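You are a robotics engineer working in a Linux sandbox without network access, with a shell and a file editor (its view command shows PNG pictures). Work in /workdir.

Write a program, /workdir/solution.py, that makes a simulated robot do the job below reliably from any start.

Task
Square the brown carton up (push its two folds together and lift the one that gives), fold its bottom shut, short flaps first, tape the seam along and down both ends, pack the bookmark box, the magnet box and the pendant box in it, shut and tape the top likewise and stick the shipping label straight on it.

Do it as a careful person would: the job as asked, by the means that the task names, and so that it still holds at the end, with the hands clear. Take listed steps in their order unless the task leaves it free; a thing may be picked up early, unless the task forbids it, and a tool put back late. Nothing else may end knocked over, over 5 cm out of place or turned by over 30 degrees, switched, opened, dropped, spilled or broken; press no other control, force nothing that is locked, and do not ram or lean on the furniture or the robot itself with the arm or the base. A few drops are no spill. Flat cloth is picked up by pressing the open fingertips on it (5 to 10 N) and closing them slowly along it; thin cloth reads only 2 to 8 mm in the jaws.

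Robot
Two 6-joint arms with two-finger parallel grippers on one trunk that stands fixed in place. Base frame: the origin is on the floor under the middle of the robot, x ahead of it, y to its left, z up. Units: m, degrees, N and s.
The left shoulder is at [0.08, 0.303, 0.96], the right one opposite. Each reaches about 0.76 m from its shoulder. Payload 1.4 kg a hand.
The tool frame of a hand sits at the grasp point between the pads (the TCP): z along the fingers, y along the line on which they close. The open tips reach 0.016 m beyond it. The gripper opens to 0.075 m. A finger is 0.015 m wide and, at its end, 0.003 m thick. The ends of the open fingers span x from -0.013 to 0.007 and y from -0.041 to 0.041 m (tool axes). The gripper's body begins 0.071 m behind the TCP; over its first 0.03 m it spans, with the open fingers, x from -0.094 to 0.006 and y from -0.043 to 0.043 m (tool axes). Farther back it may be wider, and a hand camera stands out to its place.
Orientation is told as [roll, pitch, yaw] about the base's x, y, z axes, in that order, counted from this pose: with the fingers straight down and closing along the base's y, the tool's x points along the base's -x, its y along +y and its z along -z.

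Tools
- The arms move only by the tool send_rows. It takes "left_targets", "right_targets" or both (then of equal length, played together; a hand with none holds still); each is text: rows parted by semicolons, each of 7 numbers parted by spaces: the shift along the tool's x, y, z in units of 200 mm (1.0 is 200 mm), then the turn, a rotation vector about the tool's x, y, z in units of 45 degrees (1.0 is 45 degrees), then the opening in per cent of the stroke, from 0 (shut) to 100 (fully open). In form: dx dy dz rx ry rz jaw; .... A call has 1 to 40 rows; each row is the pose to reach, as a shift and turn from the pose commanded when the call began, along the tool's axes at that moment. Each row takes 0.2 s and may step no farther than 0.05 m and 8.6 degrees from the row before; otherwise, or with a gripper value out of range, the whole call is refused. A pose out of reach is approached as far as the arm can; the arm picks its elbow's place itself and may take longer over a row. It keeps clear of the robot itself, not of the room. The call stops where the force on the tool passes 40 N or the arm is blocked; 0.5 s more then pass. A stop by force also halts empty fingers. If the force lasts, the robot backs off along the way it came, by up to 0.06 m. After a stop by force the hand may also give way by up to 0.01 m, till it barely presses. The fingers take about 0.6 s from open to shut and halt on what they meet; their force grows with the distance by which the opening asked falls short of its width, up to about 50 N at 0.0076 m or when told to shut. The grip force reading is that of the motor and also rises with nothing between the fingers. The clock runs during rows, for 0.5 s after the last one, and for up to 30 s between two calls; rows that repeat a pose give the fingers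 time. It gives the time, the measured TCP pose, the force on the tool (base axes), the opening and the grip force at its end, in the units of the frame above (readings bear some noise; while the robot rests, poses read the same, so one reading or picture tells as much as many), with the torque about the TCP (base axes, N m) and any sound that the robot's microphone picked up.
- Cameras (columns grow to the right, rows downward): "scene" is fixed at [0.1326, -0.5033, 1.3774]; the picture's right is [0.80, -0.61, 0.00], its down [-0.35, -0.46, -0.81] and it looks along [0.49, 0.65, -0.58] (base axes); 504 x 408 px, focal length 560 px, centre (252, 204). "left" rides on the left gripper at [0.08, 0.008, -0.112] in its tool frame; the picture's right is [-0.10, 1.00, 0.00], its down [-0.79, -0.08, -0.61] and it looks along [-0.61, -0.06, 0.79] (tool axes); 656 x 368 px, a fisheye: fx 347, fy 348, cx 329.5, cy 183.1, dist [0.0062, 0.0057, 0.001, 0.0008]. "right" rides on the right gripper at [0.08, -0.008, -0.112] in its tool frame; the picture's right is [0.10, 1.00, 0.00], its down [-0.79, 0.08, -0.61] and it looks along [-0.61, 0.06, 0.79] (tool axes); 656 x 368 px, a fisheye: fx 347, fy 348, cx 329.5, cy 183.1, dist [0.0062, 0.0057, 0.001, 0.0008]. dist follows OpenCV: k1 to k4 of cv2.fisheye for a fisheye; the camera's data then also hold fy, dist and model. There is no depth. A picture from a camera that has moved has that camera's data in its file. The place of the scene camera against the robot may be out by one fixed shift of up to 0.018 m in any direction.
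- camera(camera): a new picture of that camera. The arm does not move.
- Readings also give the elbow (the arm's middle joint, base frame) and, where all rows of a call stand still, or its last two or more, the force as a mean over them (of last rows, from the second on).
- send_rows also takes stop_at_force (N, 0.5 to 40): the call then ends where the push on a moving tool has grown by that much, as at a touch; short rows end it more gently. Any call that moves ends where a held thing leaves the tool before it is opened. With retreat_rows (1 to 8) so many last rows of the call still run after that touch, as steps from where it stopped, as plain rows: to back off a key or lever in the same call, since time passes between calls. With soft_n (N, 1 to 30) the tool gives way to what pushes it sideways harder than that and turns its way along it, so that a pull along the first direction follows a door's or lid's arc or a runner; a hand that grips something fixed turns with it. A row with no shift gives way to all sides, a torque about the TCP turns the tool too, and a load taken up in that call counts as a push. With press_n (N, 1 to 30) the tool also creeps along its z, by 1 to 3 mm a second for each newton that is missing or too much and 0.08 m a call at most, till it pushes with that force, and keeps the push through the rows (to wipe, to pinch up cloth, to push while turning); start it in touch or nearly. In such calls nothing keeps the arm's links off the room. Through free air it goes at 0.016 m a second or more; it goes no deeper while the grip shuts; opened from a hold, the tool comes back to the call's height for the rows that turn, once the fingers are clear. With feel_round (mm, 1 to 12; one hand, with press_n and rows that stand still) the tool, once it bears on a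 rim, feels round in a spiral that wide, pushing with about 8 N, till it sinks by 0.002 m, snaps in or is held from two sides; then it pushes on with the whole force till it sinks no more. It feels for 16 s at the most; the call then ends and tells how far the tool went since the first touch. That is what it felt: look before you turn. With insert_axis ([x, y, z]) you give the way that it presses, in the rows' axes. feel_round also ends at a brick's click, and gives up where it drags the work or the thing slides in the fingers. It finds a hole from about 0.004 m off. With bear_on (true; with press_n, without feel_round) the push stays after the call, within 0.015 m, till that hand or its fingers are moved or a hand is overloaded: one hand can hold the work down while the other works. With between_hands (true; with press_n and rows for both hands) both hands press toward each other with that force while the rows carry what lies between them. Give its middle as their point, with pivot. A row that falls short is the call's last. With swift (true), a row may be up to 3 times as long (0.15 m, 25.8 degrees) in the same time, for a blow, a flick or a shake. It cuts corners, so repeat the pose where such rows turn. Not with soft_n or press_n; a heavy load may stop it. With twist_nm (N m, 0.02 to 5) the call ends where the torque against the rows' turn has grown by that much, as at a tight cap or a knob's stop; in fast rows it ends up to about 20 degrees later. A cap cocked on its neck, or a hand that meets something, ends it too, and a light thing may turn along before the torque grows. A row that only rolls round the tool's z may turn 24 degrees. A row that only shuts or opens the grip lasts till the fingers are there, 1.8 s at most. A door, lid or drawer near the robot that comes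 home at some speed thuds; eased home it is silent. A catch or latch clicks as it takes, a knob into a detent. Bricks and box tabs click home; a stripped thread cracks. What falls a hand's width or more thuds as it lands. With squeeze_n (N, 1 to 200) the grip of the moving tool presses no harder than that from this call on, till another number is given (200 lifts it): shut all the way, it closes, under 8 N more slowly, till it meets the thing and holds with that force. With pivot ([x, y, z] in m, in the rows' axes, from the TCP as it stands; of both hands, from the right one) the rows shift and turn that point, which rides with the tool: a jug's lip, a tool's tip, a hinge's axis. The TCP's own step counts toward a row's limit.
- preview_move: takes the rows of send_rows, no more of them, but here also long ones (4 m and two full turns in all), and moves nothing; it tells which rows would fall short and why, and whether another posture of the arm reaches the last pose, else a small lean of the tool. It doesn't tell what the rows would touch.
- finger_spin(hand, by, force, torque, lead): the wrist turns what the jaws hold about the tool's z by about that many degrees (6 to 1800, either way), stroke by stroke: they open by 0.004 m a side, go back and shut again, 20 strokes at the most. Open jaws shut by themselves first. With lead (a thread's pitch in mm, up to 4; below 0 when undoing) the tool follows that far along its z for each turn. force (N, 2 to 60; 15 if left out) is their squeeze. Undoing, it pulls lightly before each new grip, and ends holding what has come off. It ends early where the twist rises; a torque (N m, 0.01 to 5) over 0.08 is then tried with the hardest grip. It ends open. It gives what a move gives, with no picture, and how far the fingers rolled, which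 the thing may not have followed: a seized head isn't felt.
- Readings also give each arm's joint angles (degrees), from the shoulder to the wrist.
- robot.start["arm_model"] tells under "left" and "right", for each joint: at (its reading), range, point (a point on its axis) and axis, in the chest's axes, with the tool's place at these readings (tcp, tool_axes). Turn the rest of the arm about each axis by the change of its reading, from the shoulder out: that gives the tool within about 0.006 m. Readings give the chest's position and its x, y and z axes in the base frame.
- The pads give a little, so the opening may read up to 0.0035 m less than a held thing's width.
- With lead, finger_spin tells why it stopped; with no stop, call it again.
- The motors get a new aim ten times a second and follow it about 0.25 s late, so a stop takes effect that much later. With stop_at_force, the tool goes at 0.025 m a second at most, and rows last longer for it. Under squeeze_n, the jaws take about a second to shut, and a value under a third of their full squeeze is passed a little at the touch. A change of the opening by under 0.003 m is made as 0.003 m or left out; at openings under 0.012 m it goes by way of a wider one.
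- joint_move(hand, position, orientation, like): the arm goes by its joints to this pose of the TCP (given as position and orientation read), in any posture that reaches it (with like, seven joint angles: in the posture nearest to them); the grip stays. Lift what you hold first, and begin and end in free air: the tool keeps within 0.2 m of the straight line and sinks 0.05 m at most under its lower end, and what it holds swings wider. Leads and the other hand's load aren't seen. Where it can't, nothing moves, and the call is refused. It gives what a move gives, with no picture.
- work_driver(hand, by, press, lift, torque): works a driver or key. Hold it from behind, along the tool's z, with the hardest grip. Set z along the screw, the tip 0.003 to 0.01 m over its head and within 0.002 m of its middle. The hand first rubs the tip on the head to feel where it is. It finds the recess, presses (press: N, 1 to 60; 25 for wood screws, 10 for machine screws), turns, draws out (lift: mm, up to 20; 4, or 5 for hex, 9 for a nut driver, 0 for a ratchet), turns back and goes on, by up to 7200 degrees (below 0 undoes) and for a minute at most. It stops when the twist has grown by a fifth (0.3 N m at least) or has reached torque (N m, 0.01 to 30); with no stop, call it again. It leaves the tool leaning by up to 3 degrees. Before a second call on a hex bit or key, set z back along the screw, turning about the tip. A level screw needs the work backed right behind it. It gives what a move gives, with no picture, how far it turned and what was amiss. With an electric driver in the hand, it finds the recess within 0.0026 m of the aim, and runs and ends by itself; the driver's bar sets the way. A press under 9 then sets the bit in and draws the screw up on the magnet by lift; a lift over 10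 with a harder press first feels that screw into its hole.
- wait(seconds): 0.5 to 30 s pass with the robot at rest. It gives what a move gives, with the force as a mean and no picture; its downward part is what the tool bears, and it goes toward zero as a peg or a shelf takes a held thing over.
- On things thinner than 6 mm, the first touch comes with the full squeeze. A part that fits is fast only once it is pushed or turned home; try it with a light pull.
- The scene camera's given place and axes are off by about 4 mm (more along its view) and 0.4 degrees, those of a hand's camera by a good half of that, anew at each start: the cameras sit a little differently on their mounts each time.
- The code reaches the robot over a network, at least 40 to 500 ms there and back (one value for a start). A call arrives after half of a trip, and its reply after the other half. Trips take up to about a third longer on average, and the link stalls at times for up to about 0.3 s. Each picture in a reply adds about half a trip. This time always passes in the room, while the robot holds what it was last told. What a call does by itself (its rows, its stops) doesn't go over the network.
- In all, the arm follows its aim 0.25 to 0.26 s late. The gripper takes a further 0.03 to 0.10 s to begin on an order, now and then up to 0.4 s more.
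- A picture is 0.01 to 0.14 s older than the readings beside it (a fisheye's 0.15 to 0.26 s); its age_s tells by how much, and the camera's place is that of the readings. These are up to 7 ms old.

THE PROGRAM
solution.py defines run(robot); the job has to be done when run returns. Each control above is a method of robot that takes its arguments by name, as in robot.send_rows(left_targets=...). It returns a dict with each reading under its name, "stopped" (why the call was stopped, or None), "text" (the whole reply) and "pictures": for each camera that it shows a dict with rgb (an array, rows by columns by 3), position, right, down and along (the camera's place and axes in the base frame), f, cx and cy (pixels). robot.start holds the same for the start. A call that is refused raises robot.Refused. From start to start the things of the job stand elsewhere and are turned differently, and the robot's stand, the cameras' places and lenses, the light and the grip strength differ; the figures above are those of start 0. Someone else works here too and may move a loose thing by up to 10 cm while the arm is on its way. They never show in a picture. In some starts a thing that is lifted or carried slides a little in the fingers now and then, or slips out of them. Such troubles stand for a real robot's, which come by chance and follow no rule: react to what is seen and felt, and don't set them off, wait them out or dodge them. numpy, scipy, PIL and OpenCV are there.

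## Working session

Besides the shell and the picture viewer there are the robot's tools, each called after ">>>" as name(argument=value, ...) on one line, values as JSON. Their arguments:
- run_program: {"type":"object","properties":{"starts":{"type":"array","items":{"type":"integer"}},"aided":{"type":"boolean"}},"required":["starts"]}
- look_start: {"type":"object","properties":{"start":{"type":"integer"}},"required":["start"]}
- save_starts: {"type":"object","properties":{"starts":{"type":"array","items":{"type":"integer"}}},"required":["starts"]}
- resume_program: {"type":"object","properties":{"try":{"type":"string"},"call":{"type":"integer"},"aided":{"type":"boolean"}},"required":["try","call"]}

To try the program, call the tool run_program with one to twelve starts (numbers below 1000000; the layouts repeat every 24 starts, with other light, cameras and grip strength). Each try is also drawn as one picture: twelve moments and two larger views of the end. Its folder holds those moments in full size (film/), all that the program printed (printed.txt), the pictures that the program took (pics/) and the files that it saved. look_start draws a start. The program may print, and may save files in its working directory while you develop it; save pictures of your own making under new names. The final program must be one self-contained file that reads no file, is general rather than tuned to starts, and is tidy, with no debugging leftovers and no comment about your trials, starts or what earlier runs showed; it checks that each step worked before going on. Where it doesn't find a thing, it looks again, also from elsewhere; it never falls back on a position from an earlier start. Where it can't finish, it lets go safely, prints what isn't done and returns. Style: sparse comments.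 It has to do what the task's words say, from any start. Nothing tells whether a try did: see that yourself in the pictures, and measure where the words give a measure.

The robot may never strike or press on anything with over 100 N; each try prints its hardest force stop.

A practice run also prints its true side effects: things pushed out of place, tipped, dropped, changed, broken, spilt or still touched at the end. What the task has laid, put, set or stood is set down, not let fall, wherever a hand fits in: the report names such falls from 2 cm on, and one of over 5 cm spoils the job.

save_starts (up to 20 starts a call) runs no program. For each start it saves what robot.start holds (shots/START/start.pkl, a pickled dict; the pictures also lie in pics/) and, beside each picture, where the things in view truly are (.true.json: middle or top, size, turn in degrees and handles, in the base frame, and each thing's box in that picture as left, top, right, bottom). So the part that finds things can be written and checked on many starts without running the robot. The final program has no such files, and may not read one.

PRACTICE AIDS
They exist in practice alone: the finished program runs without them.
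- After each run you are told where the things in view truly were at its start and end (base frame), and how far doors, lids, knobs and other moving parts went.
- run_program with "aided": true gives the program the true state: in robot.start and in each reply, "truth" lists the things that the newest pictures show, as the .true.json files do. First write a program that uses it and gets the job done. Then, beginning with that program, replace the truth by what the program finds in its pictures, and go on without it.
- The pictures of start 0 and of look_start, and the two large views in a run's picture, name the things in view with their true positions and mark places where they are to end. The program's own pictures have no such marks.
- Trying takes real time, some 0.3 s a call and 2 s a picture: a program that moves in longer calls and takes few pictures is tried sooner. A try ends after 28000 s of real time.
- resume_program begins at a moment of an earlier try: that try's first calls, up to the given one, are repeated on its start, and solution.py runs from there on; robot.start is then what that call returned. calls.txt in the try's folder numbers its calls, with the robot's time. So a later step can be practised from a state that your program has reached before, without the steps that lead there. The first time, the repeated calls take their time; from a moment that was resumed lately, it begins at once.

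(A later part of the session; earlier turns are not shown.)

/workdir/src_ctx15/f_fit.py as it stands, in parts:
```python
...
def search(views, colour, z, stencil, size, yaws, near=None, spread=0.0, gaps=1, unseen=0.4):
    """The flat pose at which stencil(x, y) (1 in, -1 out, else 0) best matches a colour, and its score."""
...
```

View /workdir/v/m1.png

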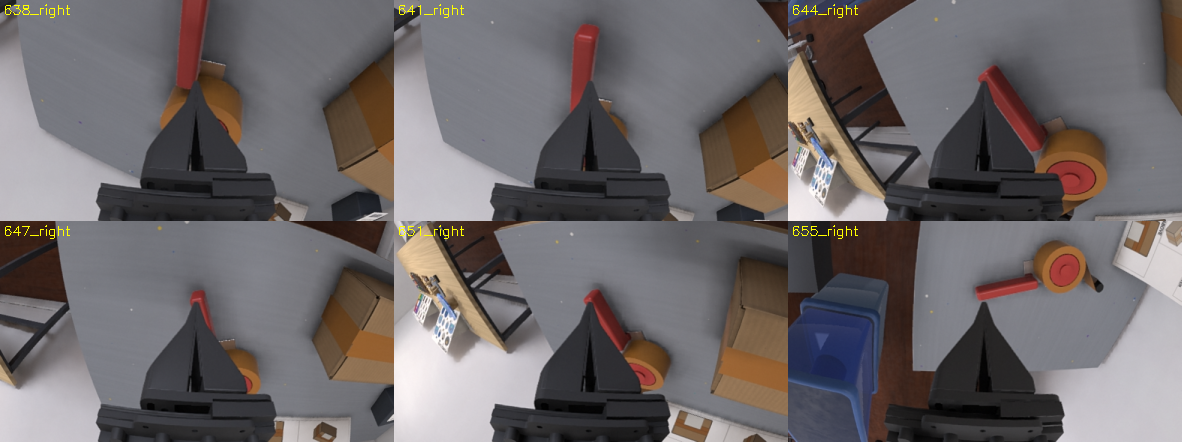

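```bash
cd /workdir && cat > t77.py <<'E'
import glob,re,sys
for f in sorted(glob.glob('runs/0[678][0-9]_start*/log.txt')):
    if int(f[5:8])<int(sys.argv[1]): continue
    s=open(f).read().replace('np.float64','')
    if '-- 3 ' not in s: continue
    a,b=s.split('-- 3 ',1); b=b.split('-- 4 ')[0]
    l0=re.findall(r'lW=(\d+)',a)[-1:]; felt=re.findall(r'felt (.*)',a)[-1:]
    ft=[round(float(x)*1000,1) for x in re.findall(r"': \(\(?(-?[\d.e-]+)",felt[0])] if felt else ''
    fits=[x.split()[-1] for x in re.findall(r'fit \w+ \[([^\]]*)\]',a)[-2:]]
    r=re.findall(r'true-in-frame \[([^\]]*)\] yaw (\S+) z-axis \[([^\]]*)\].*lW=(\d+)',b)
    print(f[5:-8],l0,'felt',ft,'liftR,L',fits,'top',' '.join(r[0][0].split()),'z',r[0][2].split()[-1],'lW',[x[3] for x in r] ) if r else None
E
python3 t77.py 64
```

```text
064_start19 ['92'] felt [-4.5, -3.9] liftR,L ['-1.8', '-2.3'] top 27. -42. 161. z 0.18 lW ['82', '82']
064_start25 ['92'] felt [-1.6, -0.3] liftR,L ['-2.1', '-6.9'] top 11. 6. 153. z -0.11 lW ['86', '86']
064_start30 ['93'] felt [-3.8, -4.4] liftR,L ['0.6', '-3.1'] top 23. -33. 155. z 0.1 lW ['82', '81']
064_start36 ['93'] felt [-1.5, -2.8] liftR,L ['-1.', '-3.3'] top 4. -19. 158. z -0.1 lW ['89', '89']
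064_start37 ['93'] felt [-0.3, -2.1] liftR,L ['-3.2', '-3.2'] top -32. -4. 155. z -0.1 lW ['88', '88']
065_start26 ['92'] felt [-2.4, -3.8] liftR,L ['-3.5', '-0.7'] top -27. 10. 161. z 0.04 lW ['82', '82']
065_start27 ['92'] felt [-1.7, -3.1] liftR,L ['-3.4', '-4.1'] top -8. 2. 157. z 0.06 lW ['86', '86']
065_start28 ['92'] felt [-0.4, -2.7] liftR,L ['-2.2', '-1.5'] top -23. -31. 155. z 0.22 lW ['90', '87']
065_start31 ['93'] felt [-4.1, -3.1] liftR,L ['-0.9', '-4.7'] top 15. -66. 163. z -0.55 lW ['84', '81']
065_start32 ['93'] felt [-3.4, -4.3] liftR,L ['-4.5', '-3.9'] top 8. -28. 156. z -0.26 lW ['84', '82']
065_start33 ['92'] felt [-1.1, -3.6] liftR,L ['-2.1', '0.1'] top -41. -50. 156. z -0.33 lW ['86', '84']
065_start34 ['93'] felt [-4.2, -4.1] liftR,L ['-3.8', '-2.4'] top 8. -46. 129. z 0.94 lW ['108', '93']
065_start35 ['93'] felt [-0.7, -2.7] liftR,L ['-3.2', '-5.2'] top 6. -17. 158. z -0.13 lW ['90', '90']
065_start37 ['93'] felt [-0.9, -3.6] liftR,L ['-3.6', '-4.2'] top -32. 2. 155. z 0.13 lW ['89', '89']
065_start38 ['92'] felt [-2.3, -3.0] liftR,L ['-0.3', '-2.6'] top -31. 15. 153. z 0.09 lW ['84', '83']
065_start39 ['93'] felt [-2.0, -4.8] liftR,L ['-3.', '-0.8'] top 28. 12. 135. z 0.92 lW ['111', '92']
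068_start26 ['92'] felt [-1.8, -3.7] liftR,L ['-1.3', '0.'] top -27. 17. 157. z 0.12 lW ['85', '81', '81']
068_start27 ['92'] felt [-2.8, -2.2] liftR,L ['-0.7', '-2.7'] top 17. 6. 159. z 0.02 lW ['83', '82', '82']
068_start29 ['92'] felt [0.8, -4.9] liftR,L ['-4.4', '-3.1'] top 6. -12. 156. z 0.41 lW ['83', '76', '83']
068_start32 ['93'] felt [-3.1, -5.3] liftR,L ['-1.', '-1.6'] top 12. -8. 156. z 0.1 lW ['82', '82', '82']
068_start34 ['93'] felt [-0.6, -3.9] liftR,L ['-3.1', '-2.3'] top 4. -46. 79. z 1. lW ['92', '92', '89', '88', '88']
068_start40 ['93'] felt [0.3, -0.8] liftR,L ['-0.8', '-2.3'] top 12. -26. 153. z 0.3 lW ['89', '88', '88']
068_start41 ['93'] felt [0.7, -0.5] liftR,L ['-0.1', '-4.4'] top -15. -29. 151. z -0.01 lW ['87', '87', '87']
068_start43 ['93'] felt [-3.2, -3.9] liftR,L ['-0.7', '-1.7'] top 27. -35. 153. z 0.23 lW ['85', '84', '84']
068_start44 ['92'] felt [-4.0, -4.8] liftR,L ['-2.5', '-3.5'] top 2. -34. 162. z 0.27 lW ['84', '83', '83']
068_start45 ['93'] felt [-1.6, -2.5] liftR,L ['-3.2', '-3.7'] top -8. -15. 159. z 0.31 lW ['89', '89', '89']
068_start47 ['93'] felt [-0.8, -0.2] liftR,L ['-2.8', '-2.9'] top -21. -21. 154. z 0. lW ['84', '83', '83']
072_start27 ['92'] felt [-1.8, -3.5] liftR,L ['-1.3', '-0.'] top 15. -8. 159. z -0.17 lW ['87', '86', '83']
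072_start29 ['92'] felt [0.8, -4.7] liftR,L ['-4.2', '-2.5'] top 5. -45. 157. z -0.33 lW ['84', '83', '85']
072_start30 ['93'] felt [-3.4, -3.5] liftR,L ['1.1', '-3.6'] top 26. -42. 161. z -0.06 lW ['86', '85', '85']
072_start32 ['93'] felt [-3.4, -8.4] liftR,L ['-0.9', '-3.7'] top 9. -11. 79. z 1. lW ['93']
072_start35 ['93'] felt [-0.4, -2.8] liftR,L ['0.', '-2.9'] top 13. -4. 79. z 1. lW ['90', '90', '88', '87', '87']
072_start36 ['93'] felt [-1.8, -3.1] liftR,L ['-1.5', '-4.4'] top 5. -14. 158. z 0.02 lW ['89', '89', '89']
072_start39 ['93'] felt [-1.4, -2.3] liftR,L ['-1.5', '-4.8'] top 4. -8. 79. z 1. lW ['93']
072_start43 ['93'] felt [-3.8, -4.1] liftR,L ['-1.', '-1.5'] top 29. -46. 157. z -0. lW ['88', '88', '88']
072_start44 ['93'] felt [-3.8, -4.6] liftR,L ['-1.3', '-2.6'] top 5. -44. 161. z 0.05 lW ['84', '84', '84']
072_start45 ['93'] felt [-1.1, -2.1] liftR,L ['-3.1', '-3.3'] top -8. -30. 156. z 0.01 lW ['89', '89', '89']
072_start58 ['92'] felt [-1.5, -5.5] liftR,L ['-3.3', '-3.5'] top -2. -61. 151. z -0.2 lW ['64', '65', '65']
083_start32 ['93'] felt [-3.4, -6.0] liftR,L ['-1.8', '-4.6'] top 2. -21. 160. z 0.17 lW ['88', '88', '88']
083_start39 ['93'] felt [-2.5, -2.2] liftR,L ['-0.3', '-5.5'] top 1. -29. 158. z -0.19 lW ['90', '92', '92']
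083_start43 ['93'] felt [-3.1, -4.2] liftR,L ['-1.8', '-1.3'] top 26. -41. 159. z 0.17 lW ['91', '91', '91']
083_start48 ['93'] felt [-2.7, -3.6] liftR,L ['-3.2', '-3.9'] top 18. -44. 158. z -0.19 lW ['91', '92', '91']
083_start49 ['92'] felt [-1.0, -0.2] liftR,L ['-2.1', '-3.5'] top 13. 16. 160. z 0.81 lW ['118', '88', '88']
083_start52 ['92'] felt [0.6, -1.4] liftR,L ['-1.6', '-0.8'] top -20. -39. 155. z -0.08 lW ['90', '90', '90']
083_start53 ['92'] felt [0.6, -4.1] liftR,L ['-4.6', '-3.3'] top -2. -29. 159. z 0.07 lW ['90', '90', '90']
083_start58 ['93'] felt [-0.6, -5.9] liftR,L ['-3.5', '-2.3'] top 18. -17. 79. z 1. lW ['93', '93', '80', '80', '93', '93', '93']
```

```bash
cd /workdir && cat > t78.py <<'E'
import glob,re,sys
for f in sorted(glob.glob('runs/[01][0-9][0-9]_start*/log.txt')):
    if int(f[5:8])<int(sys.argv[1]): continue
    s=open(f).read(); out=[]
    for step,k,ff in ((4,'kb','fb'),(10,'kt','ft')):
        if f'-- {step} ' not in s: continue
        b=s.split(f'-- {step} ',1)[1].split('\n-- ')[0]; o=[]
        for att in b.split('goal 12 ')[1:]:
            L=[l for l in ('goal 12 '+att).splitlines() if 'goal' in l]
            g=lambda l,k:(re.search(k+r'=(-?\d+)',l) or [0,'0'])[1]
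            o.append(' '.join(f'{g(l,k)}/{g(l,ff)}' for l in (L[min(1,len(L)-1)],L[len(L)*2//3],L[-1])))
        out.append(' > '.join(o[:3]))
    if out: print(f[5:-8].replace('start',''),' || '.join(out))
E
python3 t78.py 69
```

```text
072_27 14/15 43/47 87/79 || 16/13 48/41 82/87
072_29 14/16 41/41 88/78 || 12/15 47/55 78/87
072_30 14/15 50/54 87/80 || 14/15 54/54 79/87
072_35 14/16 53/60 87/87 > 51/51 79/72 86/84 || 18/15 49/42 84/82
072_36 14/16 43/48 83/78 || 16/13 49/43 78/81 > 45/47 64/71 77/83
072_43 13/14 57/50 88/79
072_44 14/16 54/53 88/80 || 16/14 48/46 78/86
072_45 14/17 48/53 87/85 || 17/9 48/39 79/80
072_58 0/0 0/0 0/0
074_58 13/16 46/51 86/82 > 50/48 78/68 85/76
083_32 13/15 49/50 86/80 || 14/14 53/58 77/84
083_39 14/16 51/47 84/76 || 17/11 42/28 72/32 > 38/21 56/30 70/30 > 38/20 55/29 66/30
083_43 13/13 43/45 88/80 || 15/14 47/45 76/83
083_48 15/17 56/51 87/90 || 15/15 50/41 89/87
083_52 14/14 58/50 89/87 || 14/13 49/50 83/86
083_53 15/15 45/46 85/80 || 15/15 45/50 77/85
083_58 14/17 50/52 88/85 || 17/13 48/47 79/82
```

```bash
cd /workdir && wc -l src/*.py && cat src/j_place.py
```

```text
   118 src/a_base.py
    90 src/b_arm.py
    84 src/c_cam.py
   140 src/d_rig.py
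   112 src/e_space.py
   138 src/f_fit.py
   252 src/g_things.py
    97 src/h_calib.py
   210 src/i_poses.py
   255 src/j_place.py
   238 src/k_boxes.py
   260 src/l_gun.py
   532 src/m_job.py
  2526 total
# ---------------------------------------------------------------- the work place

BODY = [Block(pose((-0.1, 0, 0.45)), (0.25, 0.6, 0.45)), Block(pose((-0.1, 0, 0.45)), (0.273, 0.6, 0.42)),
        Block(pose((-0.05, 0, 1.1)), (0.09, 0.1, 0.4))]
GUN_PARTS = (((-0.085, -0.018, 0.029), (0.07, 0.013, 0.029)), ((0.037, 0.0075, 0.029), (0.053, 0.053, 0.029)),
             ((0.12, -0.04, 0.029), (0.035, 0.025, 0.029)))
FLAT_BULK = ((0.075, 0, 0.006), (0.185, FLAP_END, 0.006))


def rest_pose(hand):
    return arm_frames(hand, vec(4, 0, 92, 68, 90, 0))[-1]


def lying(T, size):
    return Block(up(T, size[2] / 2), np.asarray(size) / 2)


def gun_blocks(G):
    return [Block(G @ pose(centre), half) for centre, half in GUN_PARTS]


def beside(balls, blocks):
    return min([1.0] + [float((b.distance(balls[:, :3]) - balls[:, 3]).min()) for b in blocks])


def footprint(C, hand, T):
    """The room, lined up with the frame C, that a hand at T takes near the table."""
    balls = placed(inv(C), np.vstack([arm_balls(hand, T, 0), placed(T, tip_balls(0))]))
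    low = balls[balls[:, 2] - balls[:, 3] < 0.048]
    a, b = (low[:, :3] - low[:, 3:]).min(0), (low[:, :3] + low[:, 3:]).max(0)
    return Block(C @ pose((a + b) / 2), (b - a) / 2 + (0.004, 0.004, 0.1))


def first_good(options, score, enough):
    """The first option that scores enough, else the best; and its score."""
    best = (None, -1.0)
    for option in options:
        value = score(option)
        if value > best[1]:
            best = (option, value)
        if value >= enough:
            break
    return best


class Place:
    """What stands where, how to look at it, and free travel between it."""

    def __init__(self, robot):
        self.rig = Rig(robot)
        self.boxes, self.gun, self.label, self.carton = {}, None, None, None
        self.form, self.shear, self.bulk = None, 88.0, FLAT_BULK
        self.edge, self.wall, self.back = None, 0.41, 0.39
        self.load, self.carried, self.station = dict.fromkeys(HANDS), None, None
        self.gun_home = self.gun_turned = self.bending = None

    def blocks(self, *skip):
        out = BODY + [Block(pose((0.4, self.wall + 0.5, 1.0)), (1.0, 0.5, 1.0)),
                      Block(self.edge @ pose((self.back, 0, 0), rot(EY, 20)) @ pose((0.2, 0, 0.1)), (0.2, 0.32, 0.25))]
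        out += [lying(T, BOXES[name][1]) for name, T in self.boxes.items() if name not in skip]
        if self.gun is not None and "gun" not in skip:
            out += gun_blocks(self.gun)
        if self.label is not None and "label" not in skip:
            out += [lying(self.label @ pose((0.026, 0, 0)), (0.12, 0.118, FEEDER_TOP)), Block(up(self.label, FEEDER_TOP), (*LABEL_HALF, 0))]
        if self.carton is not None and "carton" not in skip:
            out.append(Block(self.carton @ pose(self.bulk[0]), self.bulk[1]))
        return out

    def on_table(self, points):
        """How far the points stay behind the table's front edge."""
        return float(apply(inv(self.edge), points[..., :3])[..., 0].min())

    def slack(self, hand, poses, blocks, jaw=0.0, partner=None):
        """The least clearance (m) over some poses; a degree of room in the joints counts as 2 mm."""
        least = room(hand, *poses) * 0.002
        for T in poses if least > 0 else ():
            balls = arm_balls(hand, T, jaw)
            least = min(least, clearance(balls, blocks), beside(placed(T, tip_balls(jaw)), blocks),
                        1.0 if partner is None else apart(balls, partner))
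            if least > 0 and beside(balls, BODY) < 0.045:
                # The robot keeps clear of itself by its own readings.
                least = min(least, beside(arm_balls(hand, self.rig.corrected(hand, T, -1), jaw), BODY))
        return least

    def partner(self, hand):
        h, rig = other(hand), self.rig
        balls = arm_balls(h, rig.at[h], rig.jaw[h])
        return balls if self.load[h] is None else np.vstack([balls, placed(rig.at[h], self.load[h])])

    def travel(self, hand, goal, jaw=None, extra=()):
        rig, load, blocks, stops = self.rig, self.load[hand], self.blocks() + list(extra), 0
        for attempt in range(5):
            way = free_way(hand, rig.cmd[hand], goal, blocks, self.partner(hand), load, rig.jaw[hand] if jaw is None else jaw, stops)
            stop = rig.move(speed=0.2 if load is None else 0.14, turn=40, jaw=jaw, **{hand: way})
            off = gap(rig.at[hand], goal)
            held_up = stop or off[0] > 0.035 or off[1] > 10
            if off[0] > 0.005 and load is None or held_up: print("  travel off", hand, stop, np.round(off, 3), (rig.at[hand] - goal)[:3, 3])  # DEBUG
            if not held_up and (off[0] < 0.008 or load is not None or attempt > stops):
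                return
            rig.resync(hand)
            if held_up:
                stops += 1
                steps = [shifted(rig.cmd[hand], 0.025 * unit(d)) for d in itertools.product((-1, 0, 1), (-1, 0, 1), (0, 1)) if any(d)]
                rig.move(speed=0.06, **{hand: max(steps, key=lambda T: self.slack(hand, [T], blocks, rig.jaw[hand], self.partner(hand)))})
        raise Failed(f"the {hand} arm does not get through")

    def rest(self, *hands):
        for h in hands:
            if max(gap(self.rig.cmd[h], rest_pose(h))) > 0.01:
                self.travel(h, rest_pose(h), jaw=0.0)

    def back_off(self):
        rig = self.rig
        rig.resync(*HANDS)
        rig.move(speed=0.06, **{h: up(rig.at[h], 0.04) for h in HANDS})

    def snapshot(self, hand):
        self.rig.wait(0.5)
        return self.rig.look(hand)

    def view_from(self, hand, target, distances=(0.22, 0.3), elevations=(50, 90), near=None, avoid=(), extra=(), show=None, side=EZ):
        """A picture of a point from its given side, in a posture close to near and far from the pictures in avoid."""
        blocks, partner = self.blocks() + list(extra), self.partner(hand)
        q = solve_arm(hand, self.rig.cmd[hand] if near is None else near)[0]

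        def cost(T):
            eye = apply(T, CAMERA)
            return (np.abs(solve_arm(hand, T)[0] - q).max() + 600 * max(0, 0.52 - unit(eye - target) @ side)
                    + (0 if show is None else 250 * (1 - in_sight(T, show)))
                    + sum(1500 * max(0, 0.15 - norm(eye - v.T[:3, 3])) for v in avoid))

        for T in sorted(viewpoints(hand, target, distances, elevations, 4000, 0 if show is None else 32), key=cost):
            if self.slack(hand, [T], blocks, partner=partner) > 0.02:
                self.travel(hand, T, jaw=0.0, extra=extra)
                return [self.snapshot(hand)]
        return []

    def seek(self, finder, name, hand, target, views=(), **where):
        """Run a finder on the given pictures, then on new ones from further places."""
        views = list(views)
        found = finder(views) if views else None
        for attempt in range(4):
            if found is not None:
                return found
            if attempt == 2:
                where.update(distances=(0.3, 0.45), elevations=(35, 90))
            views += self.view_from(hand, target, avoid=views, **where)
            found = finder(views[-1:]) if views else None
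            if found is None and attempt:
                found = finder(views + [self.rig.look("scene")])
        if found is None:
            raise Failed(f"the {name} is not to be seen")
        return found

    def hunt(self, finder, name, near, views=(), extra=()):
        """Like seek, but all over the table, beginning near a point."""
        views = list(views)
        spots = [apply(self.edge, (x, y, 0)) for x in (0.1, 0.3) for y in (-0.42, -0.14, 0.14, 0.36)]
        spots = [near] + sorted(spots, key=lambda spot: norm(spot - near))
        found = finder(views) if views else None
        while found is None and spots:
            spot = spots.pop(0)
            hand = HANDS[int(spot[1] < 0)]
            self.rest(other(hand))
            new = self.view_from(hand, spot, (0.28, 0.42), (42, 90), extra=extra)
            views += new
            found = finder(new) if new else None
            found = finder(views) if found is None and len(views) > 1 else found
        if found is None:
            raise Failed(f"the {name} is not to be seen")
        return found

    def inspect(self, finder, name, hand, grasp, target, jaw):
        """Find a thing anew from close by, if possible with the hand already turned for its grasp."""
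        T, views = tip_at(target, grasp[:3, :3], (-0.03, 0, 0.105)), []
        if unit(apply(T, CAMERA) - target)[2] > 0.65 and self.slack(hand, [T], self.blocks(), jaw, self.partner(hand)) > 0.012:
            self.travel(hand, T, jaw=jaw)
            views = [self.snapshot(hand)]
        return self.seek(finder, name, hand, target, views, near=up(grasp, 0.08))

    def set_carton(self, T, form):
        self.carton, self.form = T, form
        self.bulk = ((0, 0, form.half[2]), form.half + 0.003)

    def view_carton(self, hand, finder):
        near = on_end(self.carton, hand, -0.02, self.form.height + 0.03, 20, off=0.05)
        end = MIRROR[hand] * HALF_L
        show = [(end, y, z) for y in (-0.04, 0.04) for z in np.linspace(0.02, self.form.height - 0.02, 4)]
        show += [self.form.half * (x, y, z) for x in (-1, 1) for y in (-1, 1) for z in (0, 2)]
        return self.seek(finder, "carton", hand, apply(self.carton, (0, 0, self.form.half[2])), distances=(0.33, 0.42),
                         elevations=(32, 55), near=near, show=apply(self.carton, show), side=-inward(self.carton, hand))

    def measure(self, *hands):
        """Find the opened carton anew with each of these hands; returns each picture with its own finding."""
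        def finder(views):
            T, shear, share = find_carton(views[-1], self.form, self.carton)
            if share < 0.6 or gap(T, self.carton)[0] > 0.04:
                T, shear, share = find_carton(views[-1], self.form, self.carton, (0, -25, 25, -50, 50))
            if share > 0.4:
                self.carton = T
            return (views[-1], T, shear) if share > 0.6 and views[-1].name in HANDS else None

        for _ in range(2):
            before, found = self.carton, []
            for h in hands:
                found.append(self.view_carton(h, finder))
            self.carton, self.shear = blend(found[0][1], found[-1][1], 0.5), (found[0][2] + found[-1][2]) / 2
            if gap(before, self.carton)[0] < 0.04:
                break
        return [f[:2] for f in found]

    def survey(self):
        rig = self.rig
        views = [rig.look(c, data) for c, data in rig.robot.start["pictures"].items()]
        clutter = [Block(pose((0.8, 0, TABLE)), (0.6, 1.0, FEEDER_TOP))]
        for _ in range(3):
            flat = spot_flat(views)
            if flat is None:
                rig.move(**{h: rest_pose(h) for h in HANDS})
                views = [rig.look(c) for c in ("scene",) + HANDS]
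                continue
            self.edge = find_table_edge(views, flat)
            if self.edge is None:
                self.edge = flat @ flat_pose(0.075, -FLAP_END, 90, 0)
            self.rest("right", "left")
            views = [self.snapshot(h) for h in HANDS]
            for h in HANDS:
                blocks, partner = self.blocks() + clutter, self.partner(h)
                poses = [T for T in viewpoints(h, apply(flat, FLAT_BULK[0]), (0.29, 0.38), (50, 90), 2500)
                         if abs(T[:3, 1] @ flat[:3, 0]) > 0.45 and self.slack(h, [T], blocks, partner=partner) > 0.022]
                for T in varied(h, poses, 9, rig.cmd[h]) if poses else ():
                    self.travel(h, T, extra=clutter)
                    views.append(self.snapshot(h))
                self.travel(h, rest_pose(h), extra=clutter)
            views.append(rig.look("scene"))
            self.carton, sound = adjust(rig, views, flat)
            if sound:
                break
            views = views[-1:] + [rig.look(c) for c in HANDS]
        else:
            raise Failed("the flat carton cannot be measured")
        edge = find_table_edge(views, self.carton)
        self.edge = self.edge if edge is None else edge
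        left, right = apply(self.edge, (0.22, 0.32, 0)), apply(self.edge, (0.25, -0.35, 0))
        self.label = self.hunt(find_label, "label", left + self.edge[:3, 0] * 0.1, views, clutter)
        for name in BOXES:
            self.boxes[name] = self.hunt(lambda v: find_box(v, name), name + " box", left, views, clutter)
        self.gun = self.hunt(find_gun, "tape gun", right, views, clutter)
        self.widen()

    def widen(self):
        """The wall and the leaflet lie beyond all things."""
        corners = [apply(T, BOXES[name][1] * (a, b, 0)) for name, T in self.boxes.items() for a in (-0.5, 0.5) for b in (-0.5, 0.5)]
        self.wall = max(self.wall, max(p[1] for p in corners + [apply(self.label, (0, 0.06, 0))]) + 0.07)
        self.back = max(self.back, apply(inv(self.edge), corners)[:, 0].max() + 0.03)
```

```bash
cd /workdir && cat src/g_things.py
```

```text
# ---------------------------------------------------------------- the things and how they are found

BOXES = {"bookmark": ("purple", vec(0.15, 0.045, 0.022)), "magnet": ("teal", vec(0.1, 0.052, 0.03)),
         "pendant": ("yellow", vec(0.054, 0.054, 0.034))}
LABEL_HALF, FEEDER_TOP = vec(0.057, 0.038), 0.075
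HALF_L, HALF_W = 0.1135, 0.0785
FOLD_A, FOLD_B, FLAP_END = -0.11, 0.26, 0.126


def flat_edges():
    low, high = 0.0068, 0.0122
    rims = [strand((FOLD_B, -0.048, high), (FOLD_B, 0.048, high), EX), strand((FOLD_A, -0.048, low), (FOLD_A, 0.048, low), -EX)]
    slots = []
    for s in (-1, 1):
        rims += [strand((FOLD_A, s * 0.1238, low), (0.04, s * 0.1238, high), s * EY),
                 strand((0.042, s * FLAP_END, high), (FOLD_B, s * FLAP_END, high), s * EY),
                 strand((0.258, s * 0.052, high), (0.258, s * 0.124, high), EX),
                 strand((-0.106, s * 0.052, low), (-0.106, s * 0.124, low), -EX)]
        slots.append(strand((0.04, s * 0.052, high), (0.04, s * 0.124, high), EX))
    return np.vstack(rims), np.vstack(slots)


FLAT_RIMS, FLAT_SLOTS = flat_edges()


def around(T, spread, step):
    return heading(T[:3, 0]) + np.arange(-spread, spread + 1, step)


def sharpest(views, point, count=3):
    """The views that see a point and its surroundings from nearest and steepest."""
    ring = point + np.array([(0, 0, 0)] + [(0.05 * cos(a), 0.05 * sin(a), 0) for a in range(0, 360, 45)])

    def merit(view):
        ray = view.T[:3, 3] - point
        return (1 - sample(view.hidden, view.project(ring), 1.0).mean()) ** 3 * ray[2] / norm(ray) ** 2

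    return sorted(views, key=merit, reverse=True)[:count]


def pixels(view, T, length):
    return int(np.clip(view.f[0] * length / norm(view.T[:3, 3] - T[:3, 3]), 3, 31))


def spot_flat(views, near=None, spread=0.0):
    middle = (FOLD_A + FOLD_B) / 2
    yaws = np.arange(-165, -15, 3) if near is None else around(near, 12, 2)
    T, score = search(views, "brown", TABLE + 0.01, lambda x, y: rectangle(x, y, (FOLD_B - middle, FLAP_END), 0.03),
                      0.26, yaws, None if near is None else apply(near, (middle, 0, 0)), spread)
    return T @ pose((-middle, 0, 0)) if score > 0.25 else None


def find_flat(views):
    T = spot_flat(views)
    if T is not None:
        T, share = refine(views, [v.field("warm") for v in views], FLAT_RIMS, T)
        return T if share > 0.45 else None


def box_field(view, colour, T):
    """A box's pixels: those of about its colour, and its print, which is brighter than the table round it."""
    ring = view.project(apply(T, [(r * cos(a), r * sin(a), 0) for r in (0.07, 0.1) for a in range(0, 360, 10)]))
    grey = (sample(view.saturation, ring) < 0.15) & (sample(view.hidden, ring, 1.0) < 0.01)
    table = np.median(sample(view.light, ring)[grey] if grey.any() else view.light)
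    vivid = (np.abs(wrap(view.hue - HUES[colour][0])) < 40) * (view.saturation / HUES[colour][2] - 0.25) / 0.6
    close = cv2.distanceTransform((vivid < 0.4).astype(np.uint8), cv2.DIST_L2, 3) < 2 * pixels(view, T, 0.009)
    return filled(np.clip(np.maximum(vivid, close * (view.light - table - 0.15) / 0.3), 0, 1), pixels(view, T, 0.01))


def find_box(views, name, near=None, spread=0.14):
    colour, size = BOXES[name]
    T, score = search(views, colour, TABLE + size[2] * 0.8, lambda x, y: rectangle(x, y, size / 2), size[0] / 2 + 0.04,
                      np.arange(0, 90 if size[0] == size[1] else 180, 6), near, spread, 7, 0.1)
    if score < 0.18:
        return None
    views = sharpest(views, T[:3, 3])
    corners = size * np.array([(x, y, z) for x in (-0.5, 0, 0.5) for y in (-0.5, 0.5) for z in (0, 1)])
    top = size * np.array([(x, y, 1) for x in np.linspace(-0.45, 0.45, 12) for y in np.linspace(-0.45, 0.45, 12)])
    starts = [vec(0, 0, yaw) for yaw in ((0, -30, 30) if size[0] == size[1] else (0,))]
    for some in (views, views[:1])[:len(views)]:
        fields = [box_field(v, colour, T) for v in some]
        covers = [coverage(v, f, 2) for v, f in zip(some, fields)]
        x = highest(climb(lambda x: sum(c(apply(slid(T, x), corners)) for c in covers), x, np.diag([3, 3, 2])) for x in starts)[1]
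        found, share = refine(some, fields, cuboid(size * (-0.5, -0.5, 0), size * (0.5, 0.5, 1), 0.004), slid(T, x), (6, 4, 3))
        hued = sample(some[0].field(colour, 5), some[0].project(apply(found, top))).mean()
        print(f"      box {name} {len(some)} {score:.2f} {x} {share:.2f} {hued:.2f}")  # DEBUG
        if share > 0.45 and hued > 0.05:
            return found
    return None


INSIDE = np.array([(x, y, 0.035) for x in np.linspace(-0.1, 0.1, 21) for y in np.linspace(-0.065, 0.065, 14)])


def box_area(view, name, C):
    """How much of a box's colour shows inside the carton, as a share of the box's top."""
    colour, size = BOXES[name]
    area = sample(view.field(colour, 9), view.project(apply(C, INSIDE))).sum() * 1e-4
    print(f"      inside {name} {area / (size[0] * size[1]):.2f}")  # DEBUG
    return area / (size[0] * size[1])


HUB, OVERTURNED = vec(0.037, 0.0075, 0.055), pose((0, 0, 0.058), rot(EX, 180))
GUN_EDGES = np.vstack([circle(HUB, 0.038), cuboid((-0.152, -0.0285, 0.013), (-0.03, -0.0075, 0.045))])
GUN_EDGES = GUN_EDGES[GUN_EDGES[:, 0] != -0.03]
OVERTURNED_EDGES = np.vstack([circle(vec(0.037, -0.0075, 0.052), 0.038)[27:41], cuboid((-0.152, 0.0075, 0.003), (-0.045, 0.0285, 0.035))])
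OVERTURNED_EDGES = OVERTURNED_EDGES[OVERTURNED_EDGES[:, 0] != -0.045]


def spot_gun(views, near, spread, side, edges):
    def stencil(x, y):
        hub, handle = np.hypot(x - HUB[0], side * y - HUB[1]), rectangle(x + 0.09, side * y + 0.018, (0.06, 0.011))
        covered = (side < 0) & (y > -0.022)
        return np.where(hub < 0.062, ((hub < 0.036) & ~covered) * 0.6 - ((hub > 0.043) | covered), handle)

    T, score = search(views, "red", TABLE + (0.048 if side > 0 else 0.038), stencil, 0.18, np.arange(-180, 180, 5), near, spread)
    if score < 0.25:
        return None
    views = sharpest(views, T[:3, 3])
    T, share = refine(views, [v.field("red", 3) for v in views], edges, T)
    return T if share > 0.4 else None


def find_gun(views, near=None, spread=0.14):
    """The gun's pose. If it lies overturned, its plate hides all of the hub but a segment."""
    T = spot_gun(views, near, spread, 1, GUN_EDGES)
    if T is not None:
        return T
    T = spot_gun(views, near, spread, -1, OVERTURNED_EDGES)
    for view in views if T is not None else ():
        uv = view.project(apply(T, [chain((0.025, y, 0.052), (0.05, y, 0.052), 8) for y in (-0.034, 0)]))
        segment, plate = sample(view.field("red", 3), uv).mean(1)
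        if segment > 0.4 and plate < 0.1 and sample(view.hidden, uv, 1.0).max() < 0.01:
            return T @ OVERTURNED
    return None


def find_label(views, near=None, spread=0.14):
    """The label's pose on the table below it; x runs from its free end into the feeder."""
    def stencil(x, y):
        shape = rectangle(x, y, LABEL_HALF, 0.014)
        return shape * ((shape > 0) | (x > -0.025))

    T, score = search(views, "white", TABLE + FEEDER_TOP, stencil, 0.095, np.arange(-100, 101, 5), near, spread)
    return fit_label(sharpest(views, T[:3, 3] + EZ * FEEDER_TOP), T, (12, 8, 5, 3)) if score > 0.4 else None


def fit_label(views, T, reaches=(30, 20, 10, 6, 3)):
    (a, b), z = LABEL_HALF, FEEDER_TOP
    edges = np.vstack([strand((-a, s * b, z), (a, s * b, z), s * EY, step=0.004) for s in (-1, 1)]
                      + [strand((s * a, -b, z), (s * a, b, z), s * EX, step=0.004) for s in (-1, 1)])
    T, share = refine(views, [v.field("white", pixels(v, T, 0.012)) for v in views], edges, T, reaches, rise=True)
    return T if share > 0.5 else None


def white_at(view, point, size=0.02):
    """Whether label paper shows round this point."""
    around_it = point + np.stack([*np.meshgrid(*[np.linspace(-size, size, 11)] * 2), np.zeros((11, 11))], -1)
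    return sample(view.field("white", 13), view.project(around_it)).mean() > 0.5


def find_table_edge(views, flat):
    """A pose on the table's front edge with x pointing onto the table."""
    centre = apply(flat, (0.075, 0, 0))
    image, seen, cells = level_map(views, [v.field("floor") for v in views], TABLE, centre - 0.45, centre + 0.45)
    points, floor = cells[seen > 0] - centre, image[seen > 0] > 0.4
    best = (0, None)
    for yaw in np.arange(-70, 71, 2.0):
        rows = np.round(points @ vec(cos(yaw), sin(yaw), 0) / GRID).astype(int) + 200
        count = np.bincount(rows, floor, 400)
        step = np.convolve(count, [-1] * 4 + [1] * 4, "same")
        if step.max() > best[0]:
            best = (step.max(), flat_pose(*centre[:2], yaw) @ pose(((step.argmax() - 200.5) * GRID, 0, 0)))
    return best[1] if best[0] > 60 else None


class Form:
    """A state of the opened carton: its outline, its tube's axis and where its walls lie on that."""

    def __init__(self, half_width, height, axis, walls, gable=0.0, limp=False):
        self.height, self.across, self.limp = height, 3 - axis, limp
        self.half = vec(HALF_L, half_width, (height + gable) / 2)
        edges = cuboid((-HALF_L, -half_width, 0), (HALF_L, half_width, height))
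        on_walls = (edges[:, axis] > walls[0]) & (edges[:, axis] < walls[1])
        self.edges = edges[(edges[:, 3 + axis] == 0) & (edges[:, 2] < height - gable + 0.001) | on_walls]
        ridges = [(x, y, height + gable) for x in (-0.11, 0, 0.11) for y in (-0.016, 0.016)]
        self.hull = np.vstack([edges[::4, :3], ridges])

    def placed(self, T, x):
        """The frame after a shift (mm), a turn and a shear (degrees), and a lift (mm)."""
        shear = np.eye(4)
        shear[0, self.across], shear[self.across, self.across] = sin(x[3] * self.limp), cos(x[3] * self.limp)
        return slid(T, x[[0, 1, 2, 4]]) @ shear


TUBE = Form(FLAP_END, 2 * HALF_W, 1, (-0.05, 0.05), limp=True)
TALL = Form(HALF_W, 2 * FLAP_END, 2, (0.076, 0.177), limp=True)
UPTURNED, LYING = Form(HALF_W, 0.179, 2, (0.076, 0.177)), Form(0.0895, 2 * HALF_W, 1, (-0.013, 0.09))
OPEN, SHUT = Form(HALF_W, 0.179, 2, (0, 0.103)), Form(HALF_W, 0.106, 2, (0, 0.106))
AJAR = {UPTURNED: Form(HALF_W, 0.179, 2, (0.076, 0.17), 0.046), SHUT: Form(HALF_W, 0.106, 2, (0, 0.097), 0.046)}


TAILS = {UPTURNED: ((0, 0.169), (0, 0.141), EY), LYING: ((0.08, HALF_W), (0.052, HALF_W), EZ),
         OPEN: ((0, 0.01), (0, 0.038), EY), SHUT: ((0, 0.096), (0, 0.068), EY)}


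def tail_line(form, hand):
    """Where the tape's tail lies on the hand's end wall: its two ends and the way across it."""
    a, b, across = TAILS[form]
    return (MIRROR[hand] * HALF_L, *a), (MIRROR[hand] * HALF_L, *b), across


def seam_line(deck):
    return (-0.1, 0, deck), (0.1, 0, deck), EY


def find_carton(view, form, near, yaws=(0,)):
    """The opened carton's pose, its shear in degrees and the share of its outline that fits."""
    field = view.field("brown", 5)
    cover = coverage(view, field, 4)
    moves = np.vstack([np.diag([8, 8, 3, 3, 0])[:4], (-4, 0, 0, 3, 0)])

    def overlap(x):
        return cover(apply(form.placed(near, x), form.hull)) - 0.5 * abs(x[3]) if -15 <= x[3] <= 88 else -1e9

    def settle_on_edges(first):
        x = first
        for reach in (14, 8, 4, 3):
            marks, scale = trace(view, field, form.edges, form.placed(near, x), reach), max(1.0, reach / 4)
            x = least_squares(lambda x: np.r_[scale * np.arctan(misfit(view, marks, form.placed(near, x)) / scale),
                                              (x - first) / (10, 10, 4, 3, 1.2)], x, max_nfev=25).x
        return (np.abs(misfit(view, marks, form.placed(near, x))) < 2.5).sum() / max(marks[3], 50), x

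    starts = [vec(0, 0, yaw, 0, 0) for yaw in yaws] + [vec(a, 0, 0, shear, 0) for a in (-80, 0) for shear in (35, 70) if form is TUBE]
    share, x = settle_on_edges(highest(climb(overlap, x, moves) for x in starts)[1])
    print(f"      fit {view.name} {x.round(1)} {share:.2f}")  # DEBUG
    return slid(near, (x[0], x[1], x[2] - x[3] / 2 * (form is TALL))), x[3], share


def tape_marks(view, C, a, b, across):
    """How many of 15 points on a line on the carton show tape, by its stronger colour, and how many are in sight."""
    uv = view.project(apply(C, chain(a, b, 15)[:, None] + np.outer((-0.042, -0.008, 0.008, 0.042), across)))
    strength, seen = sample(view.saturation, uv), sample(view.hidden, uv, 1.0).max(1) < 0.01
    card = max(0.25, np.median(strength[seen][:, ::3].max(1))) if seen.any() else 1.0
    shows = strength[:, 1:3].max(1) > 1.25 * card
    print(f"      tape {view.name} {(shows & seen).sum()}/{seen.sum()}", strength[seen].mean(0) if seen.any() else "")  # DEBUG
    return vec((shows & seen).sum(), seen.sum())


def tape_share(view, C, *line):
    shows, seen = tape_marks(view, C, *line)
    return shows / max(seen, 5)
```

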